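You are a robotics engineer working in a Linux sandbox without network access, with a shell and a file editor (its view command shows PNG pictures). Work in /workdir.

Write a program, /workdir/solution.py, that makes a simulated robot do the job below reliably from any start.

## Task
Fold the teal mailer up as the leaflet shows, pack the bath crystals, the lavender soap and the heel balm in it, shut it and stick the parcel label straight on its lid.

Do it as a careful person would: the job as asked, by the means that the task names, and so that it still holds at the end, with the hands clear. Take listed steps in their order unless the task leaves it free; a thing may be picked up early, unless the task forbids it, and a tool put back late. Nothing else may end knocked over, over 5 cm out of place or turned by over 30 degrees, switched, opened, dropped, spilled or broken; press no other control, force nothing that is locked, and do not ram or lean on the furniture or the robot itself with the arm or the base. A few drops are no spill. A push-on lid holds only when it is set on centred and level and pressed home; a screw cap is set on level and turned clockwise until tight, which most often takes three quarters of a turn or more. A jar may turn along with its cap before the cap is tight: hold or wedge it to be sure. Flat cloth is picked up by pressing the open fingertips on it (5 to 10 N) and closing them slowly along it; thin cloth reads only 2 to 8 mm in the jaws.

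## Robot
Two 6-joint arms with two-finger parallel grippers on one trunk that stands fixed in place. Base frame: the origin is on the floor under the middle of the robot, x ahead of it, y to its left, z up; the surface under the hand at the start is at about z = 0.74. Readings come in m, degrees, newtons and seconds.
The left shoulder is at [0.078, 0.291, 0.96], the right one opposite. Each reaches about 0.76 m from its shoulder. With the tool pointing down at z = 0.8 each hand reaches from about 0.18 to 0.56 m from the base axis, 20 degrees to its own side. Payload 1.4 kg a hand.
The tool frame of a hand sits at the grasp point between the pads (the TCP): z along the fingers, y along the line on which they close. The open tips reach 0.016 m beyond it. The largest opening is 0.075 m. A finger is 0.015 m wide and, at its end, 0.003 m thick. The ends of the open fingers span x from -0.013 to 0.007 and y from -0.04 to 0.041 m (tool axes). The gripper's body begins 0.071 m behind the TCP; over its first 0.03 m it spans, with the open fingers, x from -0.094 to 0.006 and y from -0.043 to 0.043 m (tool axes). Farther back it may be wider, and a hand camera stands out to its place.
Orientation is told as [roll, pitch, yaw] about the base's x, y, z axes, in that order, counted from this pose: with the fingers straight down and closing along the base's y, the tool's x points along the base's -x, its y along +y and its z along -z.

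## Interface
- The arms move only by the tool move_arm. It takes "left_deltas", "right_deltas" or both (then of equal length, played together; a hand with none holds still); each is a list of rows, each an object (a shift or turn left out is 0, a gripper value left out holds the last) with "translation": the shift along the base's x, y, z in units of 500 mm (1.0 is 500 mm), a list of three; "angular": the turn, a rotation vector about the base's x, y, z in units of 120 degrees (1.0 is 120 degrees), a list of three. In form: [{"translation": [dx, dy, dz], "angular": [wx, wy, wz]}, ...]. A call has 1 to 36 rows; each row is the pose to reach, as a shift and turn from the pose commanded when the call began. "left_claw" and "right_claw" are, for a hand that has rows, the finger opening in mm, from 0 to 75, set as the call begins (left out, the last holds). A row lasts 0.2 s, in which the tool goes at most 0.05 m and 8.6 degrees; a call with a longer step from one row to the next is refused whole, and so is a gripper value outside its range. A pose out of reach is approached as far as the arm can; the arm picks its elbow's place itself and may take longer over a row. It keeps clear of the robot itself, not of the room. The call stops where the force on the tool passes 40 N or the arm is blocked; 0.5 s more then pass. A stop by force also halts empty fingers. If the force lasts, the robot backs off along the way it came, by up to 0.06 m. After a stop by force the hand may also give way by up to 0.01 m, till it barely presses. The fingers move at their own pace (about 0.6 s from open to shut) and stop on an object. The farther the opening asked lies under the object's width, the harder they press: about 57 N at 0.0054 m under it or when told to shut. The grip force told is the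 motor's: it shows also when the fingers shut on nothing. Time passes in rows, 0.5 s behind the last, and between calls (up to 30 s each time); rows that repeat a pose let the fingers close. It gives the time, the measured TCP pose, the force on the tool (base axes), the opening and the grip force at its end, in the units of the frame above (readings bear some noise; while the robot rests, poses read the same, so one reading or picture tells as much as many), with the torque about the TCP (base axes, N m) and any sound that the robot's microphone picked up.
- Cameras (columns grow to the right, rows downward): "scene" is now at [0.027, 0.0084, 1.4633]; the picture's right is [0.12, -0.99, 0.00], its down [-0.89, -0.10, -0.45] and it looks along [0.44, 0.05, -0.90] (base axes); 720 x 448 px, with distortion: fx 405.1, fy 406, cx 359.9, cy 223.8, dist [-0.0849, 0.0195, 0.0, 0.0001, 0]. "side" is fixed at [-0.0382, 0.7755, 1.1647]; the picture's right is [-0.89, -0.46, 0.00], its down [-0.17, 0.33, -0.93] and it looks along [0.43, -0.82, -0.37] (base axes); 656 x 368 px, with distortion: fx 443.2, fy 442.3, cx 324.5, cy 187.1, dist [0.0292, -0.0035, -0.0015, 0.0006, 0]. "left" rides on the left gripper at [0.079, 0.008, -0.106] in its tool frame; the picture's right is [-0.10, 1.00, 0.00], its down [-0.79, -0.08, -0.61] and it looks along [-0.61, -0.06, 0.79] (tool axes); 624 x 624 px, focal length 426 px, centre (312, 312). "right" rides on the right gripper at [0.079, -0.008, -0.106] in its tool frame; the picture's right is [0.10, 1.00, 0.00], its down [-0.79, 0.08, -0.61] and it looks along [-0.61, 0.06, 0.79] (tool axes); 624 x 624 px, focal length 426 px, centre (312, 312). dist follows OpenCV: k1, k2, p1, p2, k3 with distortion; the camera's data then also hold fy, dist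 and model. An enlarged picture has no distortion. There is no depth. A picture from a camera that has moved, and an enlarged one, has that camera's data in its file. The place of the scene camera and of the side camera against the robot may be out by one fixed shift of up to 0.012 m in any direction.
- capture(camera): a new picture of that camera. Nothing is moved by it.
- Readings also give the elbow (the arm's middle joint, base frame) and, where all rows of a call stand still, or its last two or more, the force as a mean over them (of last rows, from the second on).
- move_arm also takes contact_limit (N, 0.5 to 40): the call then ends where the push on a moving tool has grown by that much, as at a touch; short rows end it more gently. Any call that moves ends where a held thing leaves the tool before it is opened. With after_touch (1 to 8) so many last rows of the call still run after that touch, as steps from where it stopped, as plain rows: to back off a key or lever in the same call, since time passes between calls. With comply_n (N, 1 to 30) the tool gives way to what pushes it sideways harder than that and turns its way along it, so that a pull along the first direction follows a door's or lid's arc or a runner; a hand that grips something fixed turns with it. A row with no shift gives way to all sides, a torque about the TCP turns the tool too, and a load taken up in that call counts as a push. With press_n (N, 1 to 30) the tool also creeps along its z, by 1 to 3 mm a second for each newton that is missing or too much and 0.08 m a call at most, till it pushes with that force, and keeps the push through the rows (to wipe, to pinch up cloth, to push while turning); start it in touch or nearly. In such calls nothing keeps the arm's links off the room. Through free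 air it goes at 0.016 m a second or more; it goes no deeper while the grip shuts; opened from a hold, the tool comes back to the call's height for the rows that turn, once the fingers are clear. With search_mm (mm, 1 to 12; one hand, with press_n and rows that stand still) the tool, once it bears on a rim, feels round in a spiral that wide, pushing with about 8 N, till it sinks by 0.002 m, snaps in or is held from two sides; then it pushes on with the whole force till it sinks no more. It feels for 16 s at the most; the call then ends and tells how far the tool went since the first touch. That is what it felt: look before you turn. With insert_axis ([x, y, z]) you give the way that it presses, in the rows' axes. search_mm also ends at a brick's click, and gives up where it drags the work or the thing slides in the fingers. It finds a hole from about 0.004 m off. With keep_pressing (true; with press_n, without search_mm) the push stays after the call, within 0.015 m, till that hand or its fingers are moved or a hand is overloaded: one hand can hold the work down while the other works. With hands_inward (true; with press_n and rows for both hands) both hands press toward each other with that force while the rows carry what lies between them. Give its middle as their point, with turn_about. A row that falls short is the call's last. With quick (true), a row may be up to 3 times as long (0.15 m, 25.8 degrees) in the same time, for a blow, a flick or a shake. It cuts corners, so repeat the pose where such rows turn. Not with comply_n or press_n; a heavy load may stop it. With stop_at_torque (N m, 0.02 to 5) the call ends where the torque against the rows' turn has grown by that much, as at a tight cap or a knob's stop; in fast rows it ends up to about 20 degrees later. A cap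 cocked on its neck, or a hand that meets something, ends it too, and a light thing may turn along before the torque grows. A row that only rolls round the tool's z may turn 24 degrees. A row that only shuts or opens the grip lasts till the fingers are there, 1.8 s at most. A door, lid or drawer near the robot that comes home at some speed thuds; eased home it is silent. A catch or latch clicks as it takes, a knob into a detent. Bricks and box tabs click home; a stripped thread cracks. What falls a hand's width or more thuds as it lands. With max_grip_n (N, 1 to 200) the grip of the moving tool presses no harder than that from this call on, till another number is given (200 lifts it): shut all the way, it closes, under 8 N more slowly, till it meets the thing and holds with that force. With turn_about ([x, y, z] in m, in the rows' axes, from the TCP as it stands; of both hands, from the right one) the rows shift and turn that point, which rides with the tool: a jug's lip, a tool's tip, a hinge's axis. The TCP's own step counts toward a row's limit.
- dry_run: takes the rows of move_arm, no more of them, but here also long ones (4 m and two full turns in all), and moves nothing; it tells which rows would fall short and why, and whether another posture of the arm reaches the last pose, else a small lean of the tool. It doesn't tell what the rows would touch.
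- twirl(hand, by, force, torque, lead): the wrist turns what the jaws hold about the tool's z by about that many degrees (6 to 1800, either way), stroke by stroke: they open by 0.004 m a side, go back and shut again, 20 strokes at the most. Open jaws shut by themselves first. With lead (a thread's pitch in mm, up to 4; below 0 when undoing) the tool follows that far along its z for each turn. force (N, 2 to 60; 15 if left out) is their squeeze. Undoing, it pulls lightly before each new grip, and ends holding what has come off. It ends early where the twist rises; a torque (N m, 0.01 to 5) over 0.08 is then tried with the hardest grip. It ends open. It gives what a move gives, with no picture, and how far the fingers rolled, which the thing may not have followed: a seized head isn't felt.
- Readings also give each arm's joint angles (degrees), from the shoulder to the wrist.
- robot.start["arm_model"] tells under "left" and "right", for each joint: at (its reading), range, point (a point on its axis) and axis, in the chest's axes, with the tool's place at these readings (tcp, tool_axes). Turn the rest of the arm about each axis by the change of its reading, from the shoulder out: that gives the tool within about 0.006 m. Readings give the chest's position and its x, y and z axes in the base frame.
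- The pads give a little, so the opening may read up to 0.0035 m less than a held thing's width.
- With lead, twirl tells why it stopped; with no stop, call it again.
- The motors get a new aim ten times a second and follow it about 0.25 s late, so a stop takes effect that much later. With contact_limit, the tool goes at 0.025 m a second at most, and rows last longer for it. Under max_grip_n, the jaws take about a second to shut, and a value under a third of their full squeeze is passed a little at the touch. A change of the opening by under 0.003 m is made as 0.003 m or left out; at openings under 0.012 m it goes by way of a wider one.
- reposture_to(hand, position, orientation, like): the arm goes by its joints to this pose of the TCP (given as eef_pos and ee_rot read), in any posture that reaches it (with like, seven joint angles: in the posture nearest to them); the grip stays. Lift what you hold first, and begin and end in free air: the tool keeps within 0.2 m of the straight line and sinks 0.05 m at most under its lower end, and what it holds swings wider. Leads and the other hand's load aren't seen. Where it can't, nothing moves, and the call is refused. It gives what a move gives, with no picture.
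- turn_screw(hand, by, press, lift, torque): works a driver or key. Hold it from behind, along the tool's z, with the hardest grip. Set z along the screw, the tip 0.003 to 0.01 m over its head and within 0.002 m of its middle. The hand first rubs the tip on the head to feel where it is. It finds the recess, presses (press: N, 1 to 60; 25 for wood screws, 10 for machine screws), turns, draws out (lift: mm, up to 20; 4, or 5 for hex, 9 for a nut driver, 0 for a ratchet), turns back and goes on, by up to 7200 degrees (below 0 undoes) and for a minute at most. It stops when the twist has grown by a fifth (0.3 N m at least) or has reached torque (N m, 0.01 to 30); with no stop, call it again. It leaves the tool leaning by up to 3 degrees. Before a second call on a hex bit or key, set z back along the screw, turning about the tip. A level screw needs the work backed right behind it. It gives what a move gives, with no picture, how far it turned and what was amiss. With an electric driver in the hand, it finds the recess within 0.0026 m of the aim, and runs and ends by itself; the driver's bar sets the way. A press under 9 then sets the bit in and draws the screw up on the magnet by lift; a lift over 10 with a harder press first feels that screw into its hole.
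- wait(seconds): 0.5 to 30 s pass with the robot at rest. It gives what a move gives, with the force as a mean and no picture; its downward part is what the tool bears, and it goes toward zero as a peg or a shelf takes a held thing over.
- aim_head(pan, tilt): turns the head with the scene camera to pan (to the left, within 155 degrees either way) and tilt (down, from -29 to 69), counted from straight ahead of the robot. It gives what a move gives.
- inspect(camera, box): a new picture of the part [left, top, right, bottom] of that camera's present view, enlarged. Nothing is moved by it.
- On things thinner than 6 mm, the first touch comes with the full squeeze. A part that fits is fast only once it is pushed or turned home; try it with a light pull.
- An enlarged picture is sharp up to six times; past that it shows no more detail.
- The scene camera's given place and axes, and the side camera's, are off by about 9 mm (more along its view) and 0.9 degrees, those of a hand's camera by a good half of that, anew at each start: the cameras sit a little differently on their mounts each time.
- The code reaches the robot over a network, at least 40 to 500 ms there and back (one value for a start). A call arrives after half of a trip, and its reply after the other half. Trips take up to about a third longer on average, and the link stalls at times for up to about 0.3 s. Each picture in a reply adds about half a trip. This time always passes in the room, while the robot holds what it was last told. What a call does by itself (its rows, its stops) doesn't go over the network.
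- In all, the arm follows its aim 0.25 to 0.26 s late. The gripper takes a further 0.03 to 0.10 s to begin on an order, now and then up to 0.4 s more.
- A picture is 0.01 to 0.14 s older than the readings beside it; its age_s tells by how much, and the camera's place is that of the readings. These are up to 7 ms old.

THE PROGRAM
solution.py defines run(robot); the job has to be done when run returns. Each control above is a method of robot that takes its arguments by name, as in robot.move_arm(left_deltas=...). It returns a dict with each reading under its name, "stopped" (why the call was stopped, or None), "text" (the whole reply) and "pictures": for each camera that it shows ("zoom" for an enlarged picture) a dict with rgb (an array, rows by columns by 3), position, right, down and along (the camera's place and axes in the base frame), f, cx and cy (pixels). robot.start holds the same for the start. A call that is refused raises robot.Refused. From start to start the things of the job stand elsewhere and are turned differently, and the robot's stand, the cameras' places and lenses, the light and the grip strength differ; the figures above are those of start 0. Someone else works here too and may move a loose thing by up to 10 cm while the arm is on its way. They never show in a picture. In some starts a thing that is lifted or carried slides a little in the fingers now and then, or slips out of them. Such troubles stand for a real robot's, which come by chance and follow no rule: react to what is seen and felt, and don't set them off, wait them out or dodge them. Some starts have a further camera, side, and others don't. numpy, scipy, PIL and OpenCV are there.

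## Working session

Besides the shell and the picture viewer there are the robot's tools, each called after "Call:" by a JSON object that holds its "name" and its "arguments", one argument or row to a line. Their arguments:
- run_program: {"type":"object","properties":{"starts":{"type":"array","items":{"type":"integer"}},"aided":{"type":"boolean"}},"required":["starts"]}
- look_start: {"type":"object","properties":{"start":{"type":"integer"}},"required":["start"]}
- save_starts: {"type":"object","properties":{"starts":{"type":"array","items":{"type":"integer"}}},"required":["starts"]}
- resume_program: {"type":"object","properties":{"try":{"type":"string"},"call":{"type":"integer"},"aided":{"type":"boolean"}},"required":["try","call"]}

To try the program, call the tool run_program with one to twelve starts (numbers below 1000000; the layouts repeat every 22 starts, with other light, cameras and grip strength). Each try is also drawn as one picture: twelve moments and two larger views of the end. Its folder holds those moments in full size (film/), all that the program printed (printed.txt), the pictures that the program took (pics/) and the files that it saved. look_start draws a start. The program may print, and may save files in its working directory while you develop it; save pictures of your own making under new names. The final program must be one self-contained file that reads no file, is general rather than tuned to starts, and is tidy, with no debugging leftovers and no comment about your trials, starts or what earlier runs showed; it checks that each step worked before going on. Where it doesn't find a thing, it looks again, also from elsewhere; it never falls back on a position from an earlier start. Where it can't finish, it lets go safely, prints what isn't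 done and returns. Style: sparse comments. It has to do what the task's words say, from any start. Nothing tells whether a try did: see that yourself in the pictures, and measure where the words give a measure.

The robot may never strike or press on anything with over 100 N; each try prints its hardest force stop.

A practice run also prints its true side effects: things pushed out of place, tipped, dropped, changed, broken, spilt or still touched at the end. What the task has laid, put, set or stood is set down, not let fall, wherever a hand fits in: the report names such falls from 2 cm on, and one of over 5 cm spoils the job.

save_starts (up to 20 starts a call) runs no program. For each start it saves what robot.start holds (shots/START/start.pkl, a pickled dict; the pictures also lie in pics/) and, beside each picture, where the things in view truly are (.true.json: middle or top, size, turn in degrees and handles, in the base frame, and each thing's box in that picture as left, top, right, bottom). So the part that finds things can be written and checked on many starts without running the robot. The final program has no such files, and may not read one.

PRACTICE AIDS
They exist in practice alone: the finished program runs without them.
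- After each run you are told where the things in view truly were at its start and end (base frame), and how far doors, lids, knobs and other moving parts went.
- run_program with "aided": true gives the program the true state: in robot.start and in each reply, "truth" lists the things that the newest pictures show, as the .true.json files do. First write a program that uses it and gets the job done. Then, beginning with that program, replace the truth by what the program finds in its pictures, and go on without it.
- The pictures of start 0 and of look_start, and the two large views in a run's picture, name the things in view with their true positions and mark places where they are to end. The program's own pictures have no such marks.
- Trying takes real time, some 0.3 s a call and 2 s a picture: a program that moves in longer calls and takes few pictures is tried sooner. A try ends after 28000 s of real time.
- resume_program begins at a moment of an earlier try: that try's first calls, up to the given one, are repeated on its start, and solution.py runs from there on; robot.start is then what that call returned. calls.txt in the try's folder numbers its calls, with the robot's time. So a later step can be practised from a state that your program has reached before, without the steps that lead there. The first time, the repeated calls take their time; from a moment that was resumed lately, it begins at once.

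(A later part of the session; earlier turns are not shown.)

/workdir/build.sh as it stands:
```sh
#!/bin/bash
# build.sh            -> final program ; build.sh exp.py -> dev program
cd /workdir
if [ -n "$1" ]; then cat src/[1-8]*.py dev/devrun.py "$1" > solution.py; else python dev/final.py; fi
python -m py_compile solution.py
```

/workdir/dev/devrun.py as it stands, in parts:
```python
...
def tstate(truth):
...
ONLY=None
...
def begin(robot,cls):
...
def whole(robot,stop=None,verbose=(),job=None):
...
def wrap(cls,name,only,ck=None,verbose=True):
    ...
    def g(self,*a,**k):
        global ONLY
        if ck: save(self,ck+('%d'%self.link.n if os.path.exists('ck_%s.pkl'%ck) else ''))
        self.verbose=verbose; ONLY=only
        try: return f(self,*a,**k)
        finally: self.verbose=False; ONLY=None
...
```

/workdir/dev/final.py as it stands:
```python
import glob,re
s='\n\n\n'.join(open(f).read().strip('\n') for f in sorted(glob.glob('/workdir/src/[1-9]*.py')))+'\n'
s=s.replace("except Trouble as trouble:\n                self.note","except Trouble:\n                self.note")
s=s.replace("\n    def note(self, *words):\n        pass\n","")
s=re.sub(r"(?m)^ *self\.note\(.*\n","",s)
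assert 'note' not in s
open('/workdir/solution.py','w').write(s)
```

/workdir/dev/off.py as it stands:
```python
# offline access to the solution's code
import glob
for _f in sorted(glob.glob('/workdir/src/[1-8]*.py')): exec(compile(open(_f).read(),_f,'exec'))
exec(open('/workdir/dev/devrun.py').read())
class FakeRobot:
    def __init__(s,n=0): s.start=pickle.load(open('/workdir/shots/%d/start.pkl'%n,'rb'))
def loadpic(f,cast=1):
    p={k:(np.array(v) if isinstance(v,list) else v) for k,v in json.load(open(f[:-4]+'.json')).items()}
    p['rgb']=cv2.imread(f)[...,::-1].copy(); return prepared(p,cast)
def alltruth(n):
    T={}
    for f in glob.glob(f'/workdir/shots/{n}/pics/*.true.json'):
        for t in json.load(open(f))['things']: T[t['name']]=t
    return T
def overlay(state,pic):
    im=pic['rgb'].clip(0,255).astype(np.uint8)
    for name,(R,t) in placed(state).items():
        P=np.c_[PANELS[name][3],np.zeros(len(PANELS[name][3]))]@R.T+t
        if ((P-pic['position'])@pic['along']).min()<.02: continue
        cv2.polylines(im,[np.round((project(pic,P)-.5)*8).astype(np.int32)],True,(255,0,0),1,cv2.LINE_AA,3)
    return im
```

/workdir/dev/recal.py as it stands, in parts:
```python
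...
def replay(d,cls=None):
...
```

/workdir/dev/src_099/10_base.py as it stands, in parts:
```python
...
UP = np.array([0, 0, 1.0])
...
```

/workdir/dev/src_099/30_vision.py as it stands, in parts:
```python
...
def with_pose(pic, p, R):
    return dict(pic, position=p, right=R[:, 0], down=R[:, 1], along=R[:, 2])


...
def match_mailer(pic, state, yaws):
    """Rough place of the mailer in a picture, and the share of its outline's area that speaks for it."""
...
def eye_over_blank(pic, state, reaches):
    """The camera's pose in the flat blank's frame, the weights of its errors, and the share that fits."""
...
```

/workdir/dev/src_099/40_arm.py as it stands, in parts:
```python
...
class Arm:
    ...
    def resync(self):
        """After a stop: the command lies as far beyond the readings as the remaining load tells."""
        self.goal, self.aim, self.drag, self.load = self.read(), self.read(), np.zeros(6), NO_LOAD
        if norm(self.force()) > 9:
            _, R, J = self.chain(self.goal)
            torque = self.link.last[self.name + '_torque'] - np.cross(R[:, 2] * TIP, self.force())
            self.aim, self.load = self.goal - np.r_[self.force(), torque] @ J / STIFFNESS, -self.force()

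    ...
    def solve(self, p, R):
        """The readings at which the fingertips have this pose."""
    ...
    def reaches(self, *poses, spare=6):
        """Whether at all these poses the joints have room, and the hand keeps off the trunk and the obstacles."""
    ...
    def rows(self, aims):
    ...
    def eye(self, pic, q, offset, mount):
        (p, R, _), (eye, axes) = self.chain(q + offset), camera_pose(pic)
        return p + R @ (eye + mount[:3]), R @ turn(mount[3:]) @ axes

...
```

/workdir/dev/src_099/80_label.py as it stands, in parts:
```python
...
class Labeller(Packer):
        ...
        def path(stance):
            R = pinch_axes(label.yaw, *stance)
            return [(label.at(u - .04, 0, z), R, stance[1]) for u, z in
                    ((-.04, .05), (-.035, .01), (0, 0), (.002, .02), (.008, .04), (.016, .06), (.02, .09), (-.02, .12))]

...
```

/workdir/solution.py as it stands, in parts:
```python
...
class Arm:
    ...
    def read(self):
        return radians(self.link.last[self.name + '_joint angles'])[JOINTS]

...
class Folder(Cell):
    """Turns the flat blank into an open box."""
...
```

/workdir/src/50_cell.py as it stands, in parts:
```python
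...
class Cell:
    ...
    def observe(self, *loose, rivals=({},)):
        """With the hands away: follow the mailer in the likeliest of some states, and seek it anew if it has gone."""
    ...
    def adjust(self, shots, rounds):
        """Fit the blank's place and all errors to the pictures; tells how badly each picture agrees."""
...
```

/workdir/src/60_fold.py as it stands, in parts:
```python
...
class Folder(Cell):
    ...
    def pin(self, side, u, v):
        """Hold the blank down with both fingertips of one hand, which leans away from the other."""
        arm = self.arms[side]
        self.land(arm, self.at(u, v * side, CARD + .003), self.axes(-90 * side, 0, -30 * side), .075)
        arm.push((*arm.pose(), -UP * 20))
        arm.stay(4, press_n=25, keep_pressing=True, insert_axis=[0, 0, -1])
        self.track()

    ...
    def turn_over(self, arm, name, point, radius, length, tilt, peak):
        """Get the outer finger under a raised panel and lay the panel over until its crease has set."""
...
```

```bash
cd /workdir; cat > dev/e6.py <<'E'
def run(robot):
    n=int(os.getcwd().split('start')[1].split('_')[0]) if 'start' in os.getcwd() else 0
    wrap(Folder,'turn_over',['front'],verbose=False,ck=None)
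    wrap(Shutter,'shut',['lid','tuck','front'],ck='shut')
    job=begin(robot,Labeller)
    so=sys.stdout; sys.stdout=open('log.txt','w',buffering=1)
    f=Folder.twist
    def tw(self,*a,**k):
        if abs(self.start0-.072)<.012: raise KeyboardInterrupt
        return f(self,*a,**k)
    Folder.twist=tw
    job.start0=tstate(robot.start['truth'])['y']
    try: whole(robot,job=job,stop='close')
    except KeyboardInterrupt: print('DONE early')
    sys.stdout=so
    print(''.join(l[:150]+'\n' for l in open('log.txt').read().split('\n') if 'DONE' in l or 'FAILED' in l))
E
./build.sh dev/e6.py; cat src/40_arm*
```

```text
TIP = 0.016
JOINTS = [0, 1, 3, 4, 5, 6]
FRICTION_LAG = radians([.2, .7, .5, .35, .36, .4])
STIFFNESS = vec(70, 70, 70, 11, 12, 9)
NO_LOAD = np.zeros(3)
CAMERA, PALM = vec(.078, 0, -.126), vec(.006, 0, -.079)
HAND = vec(*[(x, y, -back) for x, back in ((0, 0), (.007, .04), (-.045, .04), (.007, .08), (-.045, .08), (-.095, .062), (-.095, .117))
             for y in (-.045, 0, .045)], *[(x, y, -back) for x in (.06, .095) for y in (-.022, .022) for back in (.111, .141)])


class Link:
    """The robot and its newest readings."""

    def __init__(self, robot):
        self.robot, self.last, self.arms, self.obstacles = robot, robot.start, [], []
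        self.clicks = self.moves = 0
        self.casts = {camera: colour_cast(pic['rgb']) for camera, pic in robot.start['pictures'].items()}

    def call(self, name, **args):
        reply = getattr(self.robot, name)(**args)
        self.moves += name == 'move_arm'
        if 'left_joint angles' in reply:
            self.last = reply
            self.clicks += ''.join(re.findall('heard:.*', reply['text'])).count('click')
        return reply

    def picture(self, camera, **part):
        reply = self.call('inspect' if part else 'capture', camera=camera, **part)
        return prepared(reply['pictures']['zoom' if part else camera], self.casts[camera])

    def play(self, plans, **options):
        """Run plans of (joints, load) together; tells why they were stopped, if they were."""
        arms, slips, length = list(plans), 0, max(map(len, plans.values()))
        todo = [np.array(aims) for aims in zip(*(arm.aims(arm.stretched(plan, length)) for arm, plan in plans.items()))]
        while todo:
            steps, before = [], np.array([arm.aim for arm in arms])
            for aims in todo:
                count = int(max(arm.stride(a, b) for arm, a, b in zip(arms, before, aims))) + 1
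                steps += [before + (aims - before) * k / count for k in range(1, count + 1)]
                before = aims
            rows = {arm.name + '_deltas': arm.rows([aims[k] for aims in steps[:36]]) for k, arm in enumerate(arms)}
            reply = self.call('move_arm', **rows, **options)
            stop, todo = reply['stopped'], steps[36:]
            for other in self.arms:
                if stop and other not in arms and other.load.any() and other.force() @ other.load > -.5 * other.load @ other.load:
                    other.aim = other.read()
                    other.stay()
            if stop and 'left the tool' in stop and slips < 3:
                todo, slips = steps[min(int(re.search(r'row (\d+)|$', stop)[1] or 36), len(steps)) - 1:], slips + 1
                for arm in arms:
                    arm.aim = arm.read()
            elif stop or 'out of reach' in reply['text']:
                for arm in arms:
                    arm.resync()
                return stop or 'out of reach'
        return None

    def push(self, paths, step=.008, opening=None, **options):
        """A move that is meant to meet something."""
        if opening is not None:
            options.update({arm.name + '_claw': float(np.clip(opening * 1000, 0, 75)) for arm in paths})
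        return self.play({arm: arm.plan(path, step) for arm, path in paths.items()}, **options)

    def follow(self, courses, most=12, ways=(1, 1, 1)):
        """Work along (point, axes, load, frame[, opening]) stops; the load that was missing turns on with the frame."""
        extra = {arm: np.zeros(3) for arm in courses}
        for stops in zip(*courses.values()):
            paths = {arm: [(p, R, load + frame @ extra[arm])] for arm, (p, R, load, frame, *_) in zip(courses, stops)}
            stop = self.push(paths, opening=(*stops[0], None)[4])
            if stop:
                raise Trouble(f'the arm was stopped: {stop}')
            for arm, (p, _, _, frame, *_) in zip(courses, stops):
                J = arm.chain(arm.goal)[2][:3]
                missing = np.linalg.solve(J / STIFFNESS @ J.T + 1e-3 * np.eye(3), (p - arm.pose()[0]) * ways)
                extra[arm] += .7 * frame.T @ (missing * ways)
                extra[arm] *= min(1, most / (norm(extra[arm]) + 1e-9))


class Arm:
    """One arm. Poses are those of the true fingertips; the readings differ by joint offsets."""

    def __init__(self, link, name):
        self.link, self.name, self.side = link, name, 1 if name == 'left' else -1
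        model, chest = link.last['arm_model'][name], np.array(link.last['chest position'])
        self.home = radians(model['at'])[JOINTS]
        self.range = radians(model['range'])[JOINTS]
        self.points = np.array(model['point'])[JOINTS] + chest
        self.axes = np.array([unit(model['axis'][k]) for k in JOINTS])
        self.tool = Rotation.from_matrix(np.array(model['tool_axes']).T).as_matrix()
        self.tip = np.array(model['tcp']) + chest + self.tool[:, 2] * TIP
        self.offset, self.mount, self.lever = np.zeros(6), np.zeros(6), np.zeros(3)
        self.resync()
        link.arms.append(self)

    def resync(self):
        """After a stop: the command lies as far beyond the readings as the remaining load tells."""
        self.goal, self.aim, self.drag, self.load = self.read(), self.read(), np.zeros(6), NO_LOAD
        if norm(self.force()) > 9:
            _, R, J = self.chain(self.goal)
            torque = self.link.last[self.name + '_torque'] - np.cross(R[:, 2] * TIP, self.force())
            self.aim, self.load = self.goal - np.r_[self.force(), torque] @ J / STIFFNESS, -self.force()

    def read(self):
        return radians(self.link.last[self.name + '_joint angles'])[JOINTS]

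    def force(self):
        return np.array(self.link.last[self.name + '_ft_force'])

    def width(self):
        return self.link.last[self.name + '_gripper_width']

    def chain(self, q):
        R, t, points, axes = np.eye(3), np.zeros(3), [], []
        for point, axis, angle in zip(self.points, self.axes, q - self.home):
            points.append(R @ point + t)
            axes.append(R @ axis)
            step = turn(axis * angle)
            R, t = R @ step, t + R @ (point - step @ point)
        tip = R @ self.tip + t
        return tip, R @ self.tool, np.vstack([np.cross(axes, tip - points).T, np.transpose(axes)])

    def pose(self, q=None):
        return self.chain((self.read() if q is None else q) + self.offset)[:2]

    def solve(self, p, R):
        """The readings at which the fingertips have this pose."""
        P, A, n = self.points, self.axes, self.axes[1]
        home = P[5] + A[5] * ((P[4] - P[5]) @ A[5])
        wrist = p + R @ self.tool.T @ (home - self.tip) - P[0]
        swing = angle_about(A[0], home - P[0], wrist)
        back = turn(-A[0] * swing)
        hand = back @ R @ self.tool.T
        pitch = angle_about(n, np.cross(n, A[5]), np.cross(n, hand @ A[5]))
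        hand = turn(-n * pitch) @ hand
        yaw = angle_about(A[4], A[5], hand @ A[5])
        roll = angle_about(A[5], A[4], turn(-A[4] * yaw) @ hand @ A[4])
        upper, fore, both = (v - n * (v @ n) for v in (
            P[2] - P[1], P[3] - P[2], back @ wrist + P[0] - turn(n * pitch) @ (home - P[3]) - P[1]))
        bend = (both @ both - upper @ upper - fore @ fore) / (2 * norm(upper) * norm(fore))
        elbow = np.arccos(np.clip(bend, -1, 1)) - angle_about(n, upper, fore)
        shoulder = angle_about(n, upper + turn(n * elbow) @ fore, both)
        q = wrapped(self.home + (swing, shoulder, elbow, pitch - shoulder - elbow, yaw, roll) - self.offset, 2 * np.pi)
        if abs(bend) > .999 or self.spare(q) < 3:
            raise OutOfReach(f'the {self.name} hand cannot reach {np.round(p, 3)}')
        return q

    def spare(self, q):
        return degrees(np.minimum(q - self.range[:, 0], self.range[:, 1] - q).min())

    def reaches(self, *poses, spare=6):
        """Whether at all these poses the joints have room, and the hand keeps off the trunk and the obstacles."""
        for p, R, *_ in poses:
            x, _, z = p + R @ CAMERA
            if x < .195 and z < .88 or any(block.gaps(p + HAND @ R.T).min() < .01 for block in self.link.obstacles):
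                return False
            try:
                if self.spare(self.solve(p, R)) < spare:
                    return False
            except OutOfReach:
                return False
        return True

    def choose(self, path, options):
        """The path of the first option that is within reach all along."""
        for stops in map(path, options):
            if self.reaches(*stops):
                return stops
        raise OutOfReach(f'the {self.name} hand cannot reach {np.round(stops[0][0], 3)}')

    def plan(self, path, step):
        """Joints and loads along straight lines through (point, axes) or (point, axes, force to push with)."""
        (p0, R0), load0, plan = self.pose(self.goal), self.load, []
        for p, R, load in ((*stop, NO_LOAD)[:3] for stop in path):
            w = rotvec(R @ R0.T)
            count = int(max(norm(p - p0) / step, degrees(norm(w)) / min(5.5, step * 600), norm(load - load0) / 1.5)) + 1
            for k in np.arange(1, count + 1) / count:
                plan.append((self.solve(p0 + (p - p0) * k, turn(w * k) @ R0), load0 + (load - load0) * k))
            p0, R0, load0 = p, R, load
        return plan

    def stretched(self, plan, length):
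        table = np.array([np.r_[q, load] for q, load in [(self.goal, self.load), *plan]])
        at = np.linspace(0, len(plan), length + 1)[1:]
        table = np.array([np.interp(at, range(len(table)), column) for column in table.T]).T
        return [(row[:6], row[6:]) for row in table]

    def aims(self, plan):
        """Commands that lead the soft joints by their friction and by what they yield under the load."""
        aims = []
        for q, load in plan:
            self.drag = np.clip(self.drag + (q - self.goal) / radians(.1), -1, 1)
            self.goal, self.load = q, load
            _, R, J = self.chain(q)
            aim = q + self.drag * FRICTION_LAG + np.r_[load, np.cross(R @ self.lever, load)] @ J / STIFFNESS
            aims.append(np.clip(aim, self.range[:, 0] + .01, self.range[:, 1] - .01))
        return aims

    def stride(self, a, b):
        """The way between two commands, in longest rows."""
        (p0, R0, _), (p1, R1, _) = self.chain(a), self.chain(b)
        return max(norm(p1 - p0) / .044, degrees(norm(rotvec(R1 @ R0.T))) / 8)

    def rows(self, aims):
        p0, R0, _ = self.chain(self.aim)
        rows = []
        for self.aim in aims:
            p, R, _ = self.chain(self.aim)
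            shift = p - p0 - (R[:, 2] - R0[:, 2]) * TIP
            rows.append({'translation': list(shift / .5), 'angular': list(degrees(rotvec(R @ R0.T)) / 120)})
        return rows

    def play(self, plan, opening=None, **options):
        if opening is not None:
            options[self.name + '_claw'] = float(np.clip(opening * 1000, 0, 75))
        return self.link.play({self: plan}, **options)

    def stay(self, rows=1, **options):
        return self.play([(self.goal, self.load)] * rows, **options)

    def settle(self, before, tolerance):
        """In free air: learn from the readings where the command lies, and make good the rest."""
        goal = self.goal
        for attempt in range(4):
            if norm(self.force()) > 7:
                break
            now = self.read()
            moved = (now - before) * self.drag > radians(.15)
            self.aim = np.where(moved, self.aim + .4 * (now + self.drag * FRICTION_LAG - self.aim), self.aim)
            self.aim = np.clip(self.aim, now - 1.6 * FRICTION_LAG, now + 1.6 * FRICTION_LAG)
            (p, R), (want, axes) = self.pose(), self.pose(goal)
            if attempt == 3 or norm(p - want) + .03 * norm(rotvec(R @ axes.T)) < tolerance:
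                break
            before, self.goal = now, now
            self.play([(goal, NO_LOAD)])

    def free(self, plan, opening=None, tolerance=.004):
        before = self.read()
        stop, self.lever = self.play(plan, opening), np.zeros(3)
        if stop:
            raise Trouble(f'the {self.name} arm was stopped: {stop}')
        self.settle(before, tolerance)

    def line(self, *path, step=.025, opening=None, tolerance=.004):
        self.free(self.plan(path, step), opening, tolerance)

    def push(self, *path, **options):
        return self.link.push({self: path}, **options)

    def follow(self, stops, most=12, ways=(1, 1, 1)):
        self.link.follow({self: stops}, most, ways)

    def touch(self, p, R, limit=3):
        return self.push((p, R), step=.004, contact_limit=limit) is not None

    def swing(self, p, R, opening=None, tolerance=.02):
        """Go to a pose by the joints, keeping the fingertips as high as at the lower end."""
        start, end = self.goal, self.solve(p, R)
        floor = min(self.pose(start)[0][2], p[2]) - .005
        poses = [self.pose(start + (end - start) * k) for k in np.linspace(0, 1, 41)]
        size = max(max(norm(b[0] - a[0]) / .033, degrees(norm(rotvec(b[1] @ a[1].T))) / 6) for a, b in zip(poses, poses[1:]))
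        plan = []
        for k in np.linspace(0, 1, int(40 * size) + 2)[1:]:
            q = start + (end - start) * k
            at, axes = self.pose(q)
            plan.append((q if at[2] >= floor else self.solve(vec(at[0], at[1], floor), axes), NO_LOAD))
        self.free(plan, opening, tolerance)

    def shoot(self):
        """A picture with the camera's given pose in the tool's frame, and the readings."""
        pic, q = self.link.picture(self.name), self.read()
        (p, R, _), (eye, axes) = self.chain(q), camera_pose(pic)
        return with_pose(pic, R.T @ (eye - p), R.T @ axes), q

    def eye(self, pic, q, offset, mount):
        (p, R, _), (eye, axes) = self.chain(q + offset), camera_pose(pic)
        return p + R @ (eye + mount[:3]), R @ turn(mount[3:]) @ axes

    def look(self):
        pic, q = self.shoot()
        return with_pose(pic, *self.eye(pic, q, self.offset, self.mount))
```

Call:
{"name": "run_program", "arguments": {
  "starts": [234],
  "aided": true
}}

```text
start 234: the program ran to its end; ended at 508 s after 213 calls; force stops 0; side effects: none; picture: runs/111_start234/film.png
truly, at the start (base frame, m): teal mailer middle [0.41, 0.072, 0.741], turned -103.0 degrees; bath crystals middle [0.462, 0.385, 0.748], turned -147.0 degrees; teal mailer inside top [0.414, 0.071, 0.743], turned -103.0 degrees; lavender soap middle [0.606, 0.334, 0.748], turned -55.0 degrees; heel balm middle [0.338, -0.334, 0.748], turned -79.0 degrees; parcel label middle [0.565, -0.228, 0.815], turned -118.0 degrees; teal mailer right front ear middle [0.296, -0.026, 0.741], turned to -0.0 degrees (shut 90.0, open 0.0); teal mailer right wall top middle [0.372, -0.089, 0.741], turned to 0.0 degrees (shut 90.0, open 0.0); teal mailer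 right inner wall middle [0.365, -0.122, 0.741], turned to 0.0 degrees (shut 90.0, open 0.0); teal mailer right outer wall middle [0.38, -0.055, 0.741], turned to -0.0 degrees (shut 90.0, open 0.0); teal mailer front wall middle [0.322, 0.092, 0.741], turned to 0.0 degrees (shut 90.0, open 0.0); teal mailer right back ear middle [0.469, -0.067, 0.741], turned to 0.0 degrees (shut 90.0, open 0.0); teal mailer back wall middle [0.498, 0.051, 0.741], turned to -0.0 degrees (shut 90.0, open 0.0); teal mailer left front ear middle [0.351, 0.21, 0.741], turned to -0.0 degrees (shut 90.0, open 0.0); teal mailer left inner wall middle [0.455, 0.266, 0.741], turned to 0.0 degrees (shut 90.0, open 0.0); teal mailer right lid wing middle [0.56, -0.077, 0.741], turned to 0.0 degrees (shut 90.0, open 0.0)
truly, at the end (base frame, m): teal mailer middle [0.382, 0.041, 0.742], turned -94.0 degrees; bath crystals middle [0.462, 0.385, 0.748], turned -147.0 degrees; teal mailer inside top [0.386, 0.041, 0.743], turned -94.0 degrees; lavender soap middle [0.606, 0.334, 0.748], turned -55.0 degrees; heel balm middle [0.428, -0.417, 0.748], turned -18.0 degrees; parcel label middle [0.565, -0.228, 0.815], turned -118.0 degrees; teal mailer left inner wall middle [0.396, 0.24, 0.742], turned to -0.0 degrees (shut 90.0, open 0.0); teal mailer left front ear middle [0.325, 0.166, 0.771], turned to -12.5 degrees (shut 90.0, open 0.0); teal mailer left wall top middle [0.394, 0.206, 0.742], turned to 0.1 degrees (shut 90.0, open 0.0); teal mailer left outer wall middle [0.391, 0.171, 0.742], turned to -0.0 degrees (shut 90.0, open 0.0); teal mailer right inner wall middle [0.368, -0.158, 0.742], turned to 0.0 degrees (shut 90.0, open 0.0); teal mailer left back ear middle [0.48, 0.156, 0.742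], turned to 0.0 degrees (shut 90.0, open 0.0); teal mailer right wall top middle [0.371, -0.123, 0.742], turned to 0.1 degrees (shut 90.0, open 0.0); teal mailer right front ear middle [0.308, -0.074, 0.771], turned to -12.5 degrees (shut 90.0, open 0.0); teal mailer front wall middle [0.322, 0.045, 0.773], turned to 87.1 degrees (shut 90.0, open 0.0); teal mailer right outer wall middle [0.373, -0.089, 0.742], turned to 0.0 degrees (shut 90.0, open 0.0)
truly, parts that move: teal mailer right front ear turns from 90 (shut) to 0 (open) degrees: -0 at the start, -25.9 to -0 on the way, -12.5 at the end; teal mailer right wall top turns from 90 (shut) to 0 (open) degrees: 0 at the start, 0 to 0.1 on the way, 0.1 at the end; teal mailer right inner wall turns from 90 (shut) to 0 (open) degrees: 0 at the start, 0 to 0 on the way, 0 at the end; teal mailer right outer wall turns from 90 (shut) to 0 (open) degrees: -0 at the start, -0 to 1.2 on the way, 0 at the end; teal mailer front wall turns from 90 (shut) to 0 (open) degrees: 0 at the start, 0 to 145.7 on the way, 87.1 at the end; teal mailer right back ear turns from 90 (shut) to 0 (open) degrees: 0 at the start, 0 to 1.3 on the way, 1.2 at the end; teal mailer back wall turns from 90 (shut) to 0 (open) degrees: -0 at the start, -0 to 0.4 on the way, -0 at the end; teal mailer left front ear turns from 90 (shut) to 0 (open) degrees: -0 at the start, -25.9 to -0 on the way, -12.5 at the end
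DONE early
```

```bash
cd /workdir; cut -c1-200 runs/111_start234/log.txt
```

```text
53 observe (418,87,-11.0)  0.974 1.256 TRUE (410,72,-13.0)  
CK cal 53 | est (418,87,-11.0)  | true (410,72,-13.0) 
54 places 0.234 [0.38 0.05 0.  ] [0.37 0.05 0.  ] [0.39 0.   0.  ] 
57 aside heel balm (np.float64(283.2917455658679), 30) [ 0.456 -0.404  0.74 ] 
60 pick heel balm [ 0.3615 -0.3208  0.74  ] 103.292 [-0.0003 -0.0025  0.    ] 103.582 
CK room 80 | est (418,87,-11.0)  | true (410,72,-13.0) 
111 angle front 1.068 true 0.0 @(390,56,-1)
122 pry front 2 3 
125 angle front 16.328 true 16.0 @(391,56,-1)
157 angle front 50.000 true 48.8 @(395,58,-3) line 0.36@48 fit-ok 52..52
213 angle front 86.000 true 87.1 @(391,55,-2) line 0.46@86 fit-ok 70..124
213 angle front earL -10.438 true -12.5 @(392,55,-2)
DONE early
```

```bash
cd /workdir; cat dev/recal.py; echo ------; cat dev/recal2.py; ls runs/110_start234/pics | grep png | tr '\n' ' '
```

```text
# replay the calibration offline from a run's pictures
exec(open('/workdir/dev/off.py').read())
from multiprocessing import Pool
Cell.note=lambda *a:None
def replay(d,cls=None):
    n=int(d.split('start')[1]); rob=FakeRobot(n%22); job=(cls or Cell)(rob)
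    fs=sorted(glob.glob(d+'/pics/*.png'),key=lambda f:(int(f.split('/')[-1].split('_')[0]),f))
    cast={c:colour_cast(cv2.imread(d+'/pics/000_%s.png'%c)[...,::-1]) for c in('scene','left','right')}
    fs=[f for f in fs if '/000_' not in f]
    end=[i for i,f in enumerate(fs) if f.endswith('scene.png')][1]
    job.view=loadpic(fs[0],cast['scene']); job.state=match_mailer(job.view,job.state,range(-180,180,4))[1]
    shots=[(None,job.view,None,eye_over_blank(job.view,job.state,(10,6,4,3,3)))]; queue={}
    for arm in job.arms.values():
        p,R,_=arm.chain(arm.read()); e,A=camera_pose(rob.start['pictures'][arm.name]); ce,cA=R.T@(e-p),R.T@A; queue[arm]=[]
        for f in fs[1:end]:
            if not f.endswith(arm.name+'.png'): continue
            pic=loadpic(f,cast[arm.name]); e,A=camera_pose(pic); R=A@cA.T
            arm.spare=lambda q:99; q=arm.solve(e-R@ce,R); p,R,_=arm.chain(q)
            queue[arm].append((with_pose(pic,R.T@(e-p),R.T@A),q))
    return job,shots,queue
def tips(job):
    out=[]
    for arm in job.arms.values():
        o=arm.offset; arm.offset=np.zeros(6)
        qs=[arm.solve(vec(.39,.1*arm.side,.77),grip_axes(0,45)),arm.solve(vec(.7,.21*arm.side,.76),grip_axes(0,40))]; arm.offset=o
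        out+=[arm.pose(q)[0]-job.at(0,0) for q in qs]
    return np.array(out)*1e3
RUNS=sorted(glob.glob('/workdir/runs/10[15]_start*'))
------
exec(open('/workdir/dev/off.py').read())
D=pickle.load(open('dev/cal.pkl','rb'))
def fit(n,sig,truth=False,mean=None):
    shots,T,st=D[n]; job=Cell(FakeRobot(n%22)); sigma=np.r_[1,1,60,sig[:12],sig[:12],sig[12:]]; slots={1:3,-1:15}
    m=np.zeros(33) if mean is None else mean
    def misses(z):
        x=z*sigma; origin,frame,parts=vec(x[0],x[1],TABLE),yawed(x[2]),[z[3:]-m[3:]/sigma[3:]]
        if truth: parts.append((x[:3]-T)/(.0004,.0004,.15))
        for s,pic,q,(p,R,weight,_) in shots:
            if s: eye,axes=job.arms[s].eye(pic,q,*x[slots[s]:slots[s]+12].reshape(2,6))
            else: eye,axes=camera_pose(moved_camera(pic,x[27:]))
            parts.append(weight@np.r_[frame.T@(eye-origin)-p,rotvec(frame.T@axes@R.T)])
        return np.concatenate(parts)
    f=optimize.least_squares(misses,np.r_[T,np.zeros(30)]/sigma,max_nfev=8); x=f.x*sigma
    return x,np.sum(f.fun**2),(x[:3]-T)*(1e3,1e3,1)
S0=np.r_[[.04]*6,[.004]*3,[.008]*3,[.012]*3,[.015]*3]
if __name__=='__main__':
    np.set_printoptions(precision=1); X=[]
    for n in D:
        x,c,_=fit(n,S0,True); _,c0,e=fit(n,S0); X.append(x)
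        print(n,'chi %.0f/%.0f'%(c,c0),'err',e,'L',degrees(x[3:9]),'R',degrees(x[15:21]),'head',x[27:30]*1e3,degrees(x[30:]))
    X=np.array(X); O=np.r_[X[:,3:15],X[:,15:27]]
    print('mean',degrees(O.mean(0)[:6]),'sd',degrees(O.std(0)[:6]),'mount',O.std(0)[6:9]*1e3,degrees(O.std(0)[9:]))
000_left.png 000_right.png 000_scene.png 000_side.png 006_scene.png 010_left.png 014_left.png 018_left.png 022_left.png 026_left.png 030_left.png 034_left.png 038_left.png 044_right.png 048_right.png 052_right.png 056_right.png 060_right.png 064_right.png 068_right.png 071_scene.png 072_zoom.png 073_zoom.png 074_zoom.png 075_zoom.png 079_right.png 099_scene.png 100_zoom.png 101_zoom.png 102_zoom.png 123_scene.png 140_scene.png 156_scene.png 173_scene.png 179_scene.png 191_scene.png 206_scene.png 212_scene.png 224_scene.png 239_scene.png 245_scene.png 257_scene.png 272_scene.png 278_scene.png 289_scene.png 
```

```bash
cd /workdir; cat > dev/mkcal.py <<'E'
# python dev/mkcal.py runs/110_start234 -> prints a pickled calibration of that run
import sys
exec(open('/workdir/dev/recal.py').read())
def calibration(d):
    job,shots,queue=replay(d)
    for arm in job.arms.values():
        for raw,q in queue[arm]:
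            pic,guess=with_pose(raw,*arm.eye(raw,q,arm.offset,arm.mount)),job.state
            if shots[-1][0] is not arm: guess=match_mailer(pic,guess,guess['yaw']+np.arange(-16,17,2))[1]
            found=eye_over_blank(pic,guess,(40,28,20,14,10,6,4,3))
            if found[3]>.35: shots.append((arm,raw,q,found)); job.adjust(shots,2)
    while True:
        m=job.adjust(shots,8)[1:]
        if m.max()>1.8: del shots[m.argmax()+1]
        else: break
    print(d,job.state,np.round(m,1),[np.round(degrees(a.offset),1) for a in job.arms.values()])
    pickle.dump((job.head_error,{k:(a.offset,a.mount) for k,a in job.arms.items()}),open('/workdir/dev/cal_%s.pkl'%d.split('/')[-1],'wb'))
with Pool(4) as p: p.map(calibration,sys.argv[1:])
E
python dev/mkcal.py runs/110_start234 runs/110_start230; cat dev/off.py | head -30; for n in 156 173 179 191 206 212 224; do python -c "
import json;d=json.load(open('runs/110_start234/pics/${n}_scene.json'));print($n,{k:d[k] for k in d if k in('time_s','age_s','call')})"; done
```

```text
runs/110_start234 {'x': np.float64(0.4182674162713437), 'y': np.float64(0.08732589590292973), 'yaw': np.float64(-10.834282157835881)} [0.6 0.6 0.2 0.7 0.8 0.5 0.6 0.7 0.6 0.6 1.  0.4 1.3 0.9 1. ] [array([-1.8,  0. ,  0.5, -0.2,  1.7, -0.4]), array([ 1.8, -0.4,  0.3, -5.2, -1.1, -1. ])]
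# offline access to the solution's code
import glob
for _f in sorted(glob.glob('/workdir/src/[1-8]*.py')): exec(compile(open(_f).read(),_f,'exec'))
exec(open('/workdir/dev/devrun.py').read())
class FakeRobot:
    def __init__(s,n=0): s.start=pickle.load(open('/workdir/shots/%d/start.pkl'%n,'rb'))
def loadpic(f,cast=1):
    p={k:(np.array(v) if isinstance(v,list) else v) for k,v in json.load(open(f[:-4]+'.json')).items()}
    p['rgb']=cv2.imread(f)[...,::-1].copy(); return prepared(p,cast)
def alltruth(n):
    T={}
    for f in glob.glob(f'/workdir/shots/{n}/pics/*.true.json'):
        for t in json.load(open(f))['things']: T[t['name']]=t
    return T
def overlay(state,pic):
    im=pic['rgb'].clip(0,255).astype(np.uint8)
    for name,(R,t) in placed(state).items():
        P=np.c_[PANELS[name][3],np.zeros(len(PANELS[name][3]))]@R.T+t
        if ((P-pic['position'])@pic['along']).min()<.02: continue
        cv2.polylines(im,[np.round((project(pic,P)-.5)*8).astype(np.int32)],True,(255,0,0),1,cv2.LINE_AA,3)
    return im
156 {'age_s': 0.043}
173 {'age_s': 0.025}
179 {'age_s': 0.02}
191 {'age_s': 0.052}
206 {'age_s': 0.028}
212 {'age_s': 0.022}
224 {'age_s': 0.041}
```

```bash
cd /workdir; ls dev/cal_*; python - <<'E'
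cal=open('/workdir/dev/cal_110_start234.pkl','rb').read()
open('/workdir/dev/e7.py','w').write('CAL=%r\n'%cal+'''RESUME='111_start234/ck_room.pkl'
def run(robot):
    job=begin(robot,Labeller); job.link.n=141
    job.head_error,c=pickle.loads(CAL)
    for k,a in job.arms.items(): a.offset,a.mount=c[k]; a.resync()
    job.taken=((0,60),-1); job.state=dict(x=.38,y=.04,yaw=0,front=14)
    so=sys.stdout; sys.stdout=open('log.txt','w',buffering=1)
    job.observe('front'); print(job.state,tstate(job.link.truth)); job.verbose=True
    global ONLY; ONLY=['front']
    try:
        job.pin(-1,.052,.075); job.turn_over(job.arms[1],'front',(-.059,.055),.063,.19,27,147)
    except Trouble as e: print('FAILED',e)
    sys.stdout=so
''')
E
./build.sh dev/e7.py
```

```text
dev/cal_110_start230.pkl
dev/cal_110_start234.pkl
```

Call:
{"name": "resume_program", "arguments": {
  "try": "110_start234",
  "call": 141,
  "aided": true
}}

```text
start 234: the program ran to its end; ended at 334 s after 10 calls; force stops 0; side effects: gift box is still touched; gift box back is still touched; picture: runs/112_start234/film.png
truly, at the start (base frame, m): teal mailer middle [0.41, 0.072, 0.741], turned -103.0 degrees; bath crystals middle [0.462, 0.385, 0.748], turned -147.0 degrees; teal mailer inside top [0.414, 0.071, 0.743], turned -103.0 degrees; lavender soap middle [0.606, 0.334, 0.748], turned -55.0 degrees; heel balm middle [0.338, -0.334, 0.748], turned -79.0 degrees; parcel label middle [0.565, -0.228, 0.815], turned -118.0 degrees; teal mailer right front ear middle [0.296, -0.026, 0.741], turned to -0.0 degrees (shut 90.0, open 0.0); teal mailer right wall top middle [0.372, -0.089, 0.741], turned to 0.0 degrees (shut 90.0, open 0.0); teal mailer right inner wall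 middle [0.365, -0.122, 0.741], turned to 0.0 degrees (shut 90.0, open 0.0); teal mailer right outer wall middle [0.38, -0.055, 0.741], turned to -0.0 degrees (shut 90.0, open 0.0); teal mailer front wall middle [0.322, 0.092, 0.741], turned to 0.0 degrees (shut 90.0, open 0.0); teal mailer right back ear middle [0.469, -0.067, 0.741], turned to 0.0 degrees (shut 90.0, open 0.0); teal mailer back wall middle [0.498, 0.051, 0.741], turned to -0.0 degrees (shut 90.0, open 0.0); teal mailer left front ear middle [0.351, 0.21, 0.741], turned to -0.0 degrees (shut 90.0, open 0.0); teal mailer left inner wall middle [0.455, 0.266, 0.741], turned to 0.0 degrees (shut 90.0, open 0.0); teal mailer right lid wing middle [0.56, -0.077, 0.741], turned to 0.0 degrees (shut 90.0, open 0.0)
truly, at the end (base frame, m): teal mailer middle [0.371, 0.011, 0.742], turned -93.0 degrees; bath crystals middle [0.462, 0.385, 0.748], turned -147.0 degrees; teal mailer inside top [0.375, 0.011, 0.743], turned -93.0 degrees; lavender soap middle [0.606, 0.334, 0.748], turned -55.0 degrees; heel balm middle [0.426, -0.418, 0.748], turned -18.0 degrees; parcel label middle [0.565, -0.228, 0.815], turned -118.0 degrees; teal mailer right back ear middle [0.453, -0.115, 0.742], turned to 0.1 degrees (shut 90.0, open 0.0); teal mailer right outer wall middle [0.364, -0.119, 0.742], turned to 0.3 degrees (shut 90.0, open 0.0); teal mailer front wall middle [0.282, 0.016, 0.749], turned to 14.5 degrees (shut 90.0, open 0.0); teal mailer left front ear middle [0.289, 0.137, 0.749], turned to 0.0 degrees (shut 90.0, open 0.0); teal mailer back wall middle [0.461, 0.006, 0.741], turned to -0.0 degrees (shut 90.0, open 0.0); teal mailer right wall top middle [0.362, -0.154, 0.742], turned to 0.1 degrees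 (shut 90.0, open 0.0); teal mailer right inner wall middle [0.36, -0.188, 0.742], turned to 0.1 degrees (shut 90.0, open 0.0); teal mailer right lid wing middle [0.545, -0.109, 0.742], turned to 0.0 degrees (shut 90.0, open 0.0); teal mailer right front ear middle [0.276, -0.105, 0.749], turned to 0.0 degrees (shut 90.0, open 0.0); teal mailer lid middle [0.55, 0.001, 0.742], turned to 0.0 degrees (shut 90.0, open 0.0)
truly, parts that move: teal mailer right front ear turns from 90 (shut) to 0 (open) degrees: -0 at the start, -0 to -0 on the way, 0 at the end; teal mailer right wall top turns from 90 (shut) to 0 (open) degrees: 0 at the start, -0.1 to 0.1 on the way, 0.1 at the end; teal mailer right inner wall turns from 90 (shut) to 0 (open) degrees: 0 at the start, 0 to 0.1 on the way, 0.1 at the end; teal mailer right outer wall turns from 90 (shut) to 0 (open) degrees: -0 at the start, -0 to 0.4 on the way, 0.3 at the end; teal mailer front wall turns from 90 (shut) to 0 (open) degrees: 0 at the start, 0 to 42.4 on the way, 14.5 at the end; teal mailer right back ear turns from 90 (shut) to 0 (open) degrees: 0 at the start, 0 to 0.1 on the way, 0.1 at the end; teal mailer back wall turns from 90 (shut) to 0 (open) degrees: -0 at the start, -0 to -0 on the way, -0 at the end; teal mailer left front ear turns from 90 (shut) to 0 (open) degrees: -0 at the start, -0 to -0 on the way, 0 at the end
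```

```bash
cd /workdir; cut -c1-400 runs/112_start234/log.txt
```

```text
{'x': np.float64(0.38082160778504914), 'y': np.float64(0.024549461473473026), 'yaw': np.float64(-0.9449247299054376), 'front': np.float64(14.913207176070836)} {'x': 0.371, 'y': 0.011, 'yaw': -3.0, 'tilt': 0, 'z': 0.0010000000000000009, 'innerL': -0.0, 'topL': 0.0, 'front earL': 0.0, 'innerR': 0.1, 'outerL': 0.3, 'topR': 0.1, 'front earR': 0.0, 'outerR': 0.3, 'back earL': 0.0, 'back earR': 0.1}
143 r 52,-75,130 at 51,-77,131 F-4,-1,-0 w75.0  (371,11,-3.0) front=14
144 r 52,-75,21 at 50,-73,23 F-0,-0,1 w75.0  (371,11,-3.0) front=14
145 r 52,-75,21 at 50,-74,21 F-2,-1,0 w75.0  (371,11,-3.0) front=14
146 r 52,-75,-6 at 51,-75,5 F-1,0,1 w74.8 stopped in row 6 (right hand): the force on the tool changed by as much as was asked; the commanded pose now lies on the (371,11,-3.0) front=14
147 r 51,-75,5 at 50,-78,3 F-4,-2,25 w74.8  (371,11,-3.0) front=14
148 r 51,-75,5 at 51,-78,3 F-4,-2,26 w74.8  (371,11,-3.0) front=14
150 l -118,55,130 at -119,56,131 F1,-2,0 w39.6  (371,11,-3.0) front=14
151 l -118,55,18 at -119,58,48 F0,1,1 w39.6  (371,11,-3.0) front=14 left hand out of reach, approached as far as the arm can: row 4 (row 4: the arm would meet the robot's body; short by 0.007 m and 0.0 degrees)
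FAILED the left arm was stopped: out of reach
```

```bash
cd /workdir; python - <<'E'
cal=open('/workdir/dev/cal_110_start234.pkl','rb').read()
open('/workdir/dev/e7.py','w').write('CAL=%r\n'%cal+'''RESUME='111_start234/ck_room.pkl'
class Got(Exception): pass
def run(robot):
    job=begin(robot,Labeller); job.link.n=141
    job.head_error,c=pickle.loads(CAL)
    for k,a in job.arms.items(): a.resync(); a.offset=np.zeros(6)
    so=sys.stdout; sys.stdout=open('log.txt','w',buffering=1)
    arm=job.arms[1]
    def grab(path,options): raise Got(path)
    arm.choose=grab
    first=True
    for tilt in (27,20):
      for y in (0,.03,.06):
        for x in (.36,.37,.38,.39):
            job.state=dict(x=x,y=y,yaw=0,front=14); out=[]
            try: job.turn_over(arm,'front',(-.059,.055),.063,.19,tilt,147)
            except Got as g: path=g.args[0]
            for lean in (.28,.42,.55,.7):
                stops=path(lean); ok=arm.reaches(*stops)
                try: qs=[arm.solve(stops[0][0]+UP*.1,stops[0][1])]+[arm.solve(*s[:2]) for s in stops[:6]]
                except OutOfReach: out.append('--'); continue
                keep=arm.aim; rows=arm.rows(qs); arm.aim=keep
                r=robot.dry_run(left_deltas=rows); t=r['text']
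                if first: print(t,list(r)); first=False
                s=re.findall(r'short by ([0-9.]+) m',t)
                out.append(('ok' if ok else 'no')+':'+(max(s) if s else '0')+('B' if 'body' in t else ''))
            print(tilt,x,y,out)
    sys.stdout=so
''')
E
./build.sh dev/e7.py
```

```text
(no output)
```

Call:
{"name": "resume_program", "arguments": {
  "try": "110_start234",
  "call": 141,
  "aided": true
}}

```text
start 234: the program ran to its end; ended at 349 s after 94 calls; force stops 0; side effects: none; picture: runs/113_start234/film.png
truly, at the start (base frame, m): teal mailer middle [0.41, 0.072, 0.741], turned -103.0 degrees; bath crystals middle [0.462, 0.385, 0.748], turned -147.0 degrees; teal mailer inside top [0.414, 0.071, 0.743], turned -103.0 degrees; lavender soap middle [0.606, 0.334, 0.748], turned -55.0 degrees; heel balm middle [0.338, -0.334, 0.748], turned -79.0 degrees; parcel label middle [0.565, -0.228, 0.815], turned -118.0 degrees; teal mailer right front ear middle [0.296, -0.026, 0.741], turned to -0.0 degrees (shut 90.0, open 0.0); teal mailer right wall top middle [0.372, -0.089, 0.741], turned to 0.0 degrees (shut 90.0, open 0.0); teal mailer right inner wall middle [0.365, -0.122, 0.741], turned to 0.0 degrees (shut 90.0, open 0.0); teal mailer right outer wall middle [0.38, -0.055, 0.741], turned to -0.0 degrees (shut 90.0, open 0.0); teal mailer front wall middle [0.322, 0.092, 0.741], turned to 0.0 degrees (shut 90.0, open 0.0); teal mailer right back ear middle [0.469, -0.067, 0.741], turned to 0.0 degrees (shut 90.0, open 0.0); teal mailer back wall middle [0.498, 0.051, 0.741], turned to -0.0 degrees (shut 90.0, open 0.0); teal mailer left front ear middle [0.351, 0.21, 0.741], turned to -0.0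 degrees (shut 90.0, open 0.0); teal mailer left inner wall middle [0.455, 0.266, 0.741], turned to 0.0 degrees (shut 90.0, open 0.0); teal mailer right lid wing middle [0.56, -0.077, 0.741], turned to 0.0 degrees (shut 90.0, open 0.0)
truly, at the end (base frame, m): teal mailer middle [0.371, 0.011, 0.742], turned -93.0 degrees; bath crystals middle [0.462, 0.385, 0.748], turned -147.0 degrees; teal mailer inside top [0.375, 0.011, 0.743], turned -93.0 degrees; lavender soap middle [0.606, 0.334, 0.748], turned -55.0 degrees; heel balm middle [0.426, -0.418, 0.748], turned -18.0 degrees; parcel label middle [0.565, -0.228, 0.815], turned -118.0 degrees; teal mailer left inner wall middle [0.381, 0.21, 0.742], turned to -0.0 degrees (shut 90.0, open 0.0); teal mailer left wall top middle [0.38, 0.175, 0.742], turned to 0.0 degrees (shut 90.0, open 0.0); teal mailer left front ear middle [0.289, 0.137, 0.749], turned to 0.0 degrees (shut 90.0, open 0.0); teal mailer right inner wall middle [0.36, -0.188, 0.742], turned to 0.1 degrees (shut 90.0, open 0.0); teal mailer left outer wall middle [0.378, 0.141, 0.742], turned to 0.3 degrees (shut 90.0, open 0.0); teal mailer right wall top middle [0.362, -0.154, 0.742], turned to 0.1 degrees (shut 90.0, open 0.0); teal mailer right front ear middle [0.276, -0.105, 0.749], turned to 0.0 degrees (shut 90.0, open 0.0); teal mailer right outer wall middle [0.364, -0.119, 0.742], turned to 0.3 degrees (shut 90.0, open 0.0); teal mailer left back ear middle [0.466, 0.127, 0.742], turned to 0.0 degrees (shut 90.0, open 0.0); teal mailer right back ear middle [0.453, -0.115, 0.742], turned to 0.1 degrees (shut 90.0, open 0.0)
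truly, parts that move: teal mailer right front ear turns from 90 (shut) to 0 (open) degrees: -0 at the start, -0 to -0 on the way, 0 at the end; teal mailer right wall top turns from 90 (shut) to 0 (open) degrees: 0 at the start, 0 to 0.1 on the way, 0.1 at the end; teal mailer right inner wall turns from 90 (shut) to 0 (open) degrees: 0 at the start, 0 to 0.1 on the way, 0.1 at the end; teal mailer right outer wall turns from 90 (shut) to 0 (open) degrees: -0 at the start, -0 to 0.3 on the way, 0.3 at the end; teal mailer front wall turns from 90 (shut) to 0 (open) degrees: 0 at the start, 0 to 0 on the way, 0 at the end; teal mailer right back ear turns from 90 (shut) to 0 (open) degrees: 0 at the start, 0 to 0.1 on the way, 0.1 at the end; teal mailer back wall turns from 90 (shut) to 0 (open) degrees: -0 at the start, -0 to -0 on the way, -0 at the end; teal mailer left front ear turns from 90 (shut) to 0 (open) degrees: -0 at the start, -0 to -0 on the way, 0 at the end
```

```bash
cd /workdir; cut -c1-600 runs/113_start234/log.txt
```

```text
left hand would fall short: row 2, 3, 4, 5, 6, 7 (row 2: the arm would meet the robot's body; short by 0.076 m and 0.0 degrees; another posture of the arm reaches the last pose) ['stopped', 'text', 'left hand would fall short', 'truth', 'pictures']
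27 0.36 0 ['ok:0.076B', 'ok:0.078B', 'ok:0.08B', 'ok:0.081B']
27 0.37 0 ['ok:0.067B', 'ok:0.069B', 'ok:0.067B', 'ok:0.065B']
27 0.38 0 ['ok:0.046B', 'ok:0.046B', 'ok:0.045B', 'ok:0.044B']
27 0.39 0 ['ok:0', 'ok:0.025B', 'ok:0.024B', 'ok:0.025B']
27 0.36 0.03 ['ok:0.076B', 'ok:0.078B', 'ok:0.08B', 'no:0.081B']
27 0.37 0.03 ['ok:0.067B', 'ok:0.068B', 'ok:0.067B', 'ok:0.065B']
27 0.38 0.03 ['ok:0.046B', 'ok:0.046B', 'ok:0.045B', 'ok:0.044B']
27 0.39 0.03 ['ok:0', 'ok:0.024B', 'ok:0.024B', 'ok:0.025B']
27 0.36 0.06 ['ok:0.076B', 'ok:0.078B', 'no:0.08B', '--']
27 0.37 0.06 ['ok:0.067B', 'ok:0.068B', 'no:0.067B', '--']
27 0.38 0.06 ['ok:0.046B', 'ok:0.046B', 'ok:0.045B', 'no:0.044B']
27 0.39 0.06 ['ok:0', 'ok:0.024B', 'ok:0.024B', 'no:0.025B']
20 0.36 0 ['ok:0.066B', 'ok:0.067B', 'ok:0.068B', 'ok:0.072B']
20 0.37 0 ['ok:0.044B', 'ok:0.043B', 'ok:0.043B', 'ok:0.043B']
20 0.38 0 ['ok:0', 'ok:0', 'ok:0.011B', 'ok:0.012B']
20 0.39 0 ['ok:0', 'ok:0', 'ok:0', 'ok:0']
20 0.36 0.03 ['ok:0.066B', 'ok:0.067B', 'ok:0.068B', 'ok:0.072B']
20 0.37 0.03 ['ok:0.044B', 'ok:0.043B', 'ok:0.043B', 'ok:0.043B']
20 0.38 0.03 ['ok:0', 'ok:0', 'ok:0.011B', 'ok:0.012B']
20 0.39 0.03 ['ok:0', 'ok:0', 'ok:0', 'ok:0']
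20 0.36 0.06 ['ok:0.066B', 'ok:0.067B', 'ok:0.068B', 'no:0.072B']
20 0.37 0.06 ['ok:0.046B', 'ok:0.043B', 'ok:0.043B', 'ok:0.043B']
20 0.38 0.06 ['ok:0', 'ok:0', 'ok:0.011B', 'ok:0.012B']
20 0.39 0.06 ['ok:0', 'ok:0', 'ok:0', 'ok:0']
```

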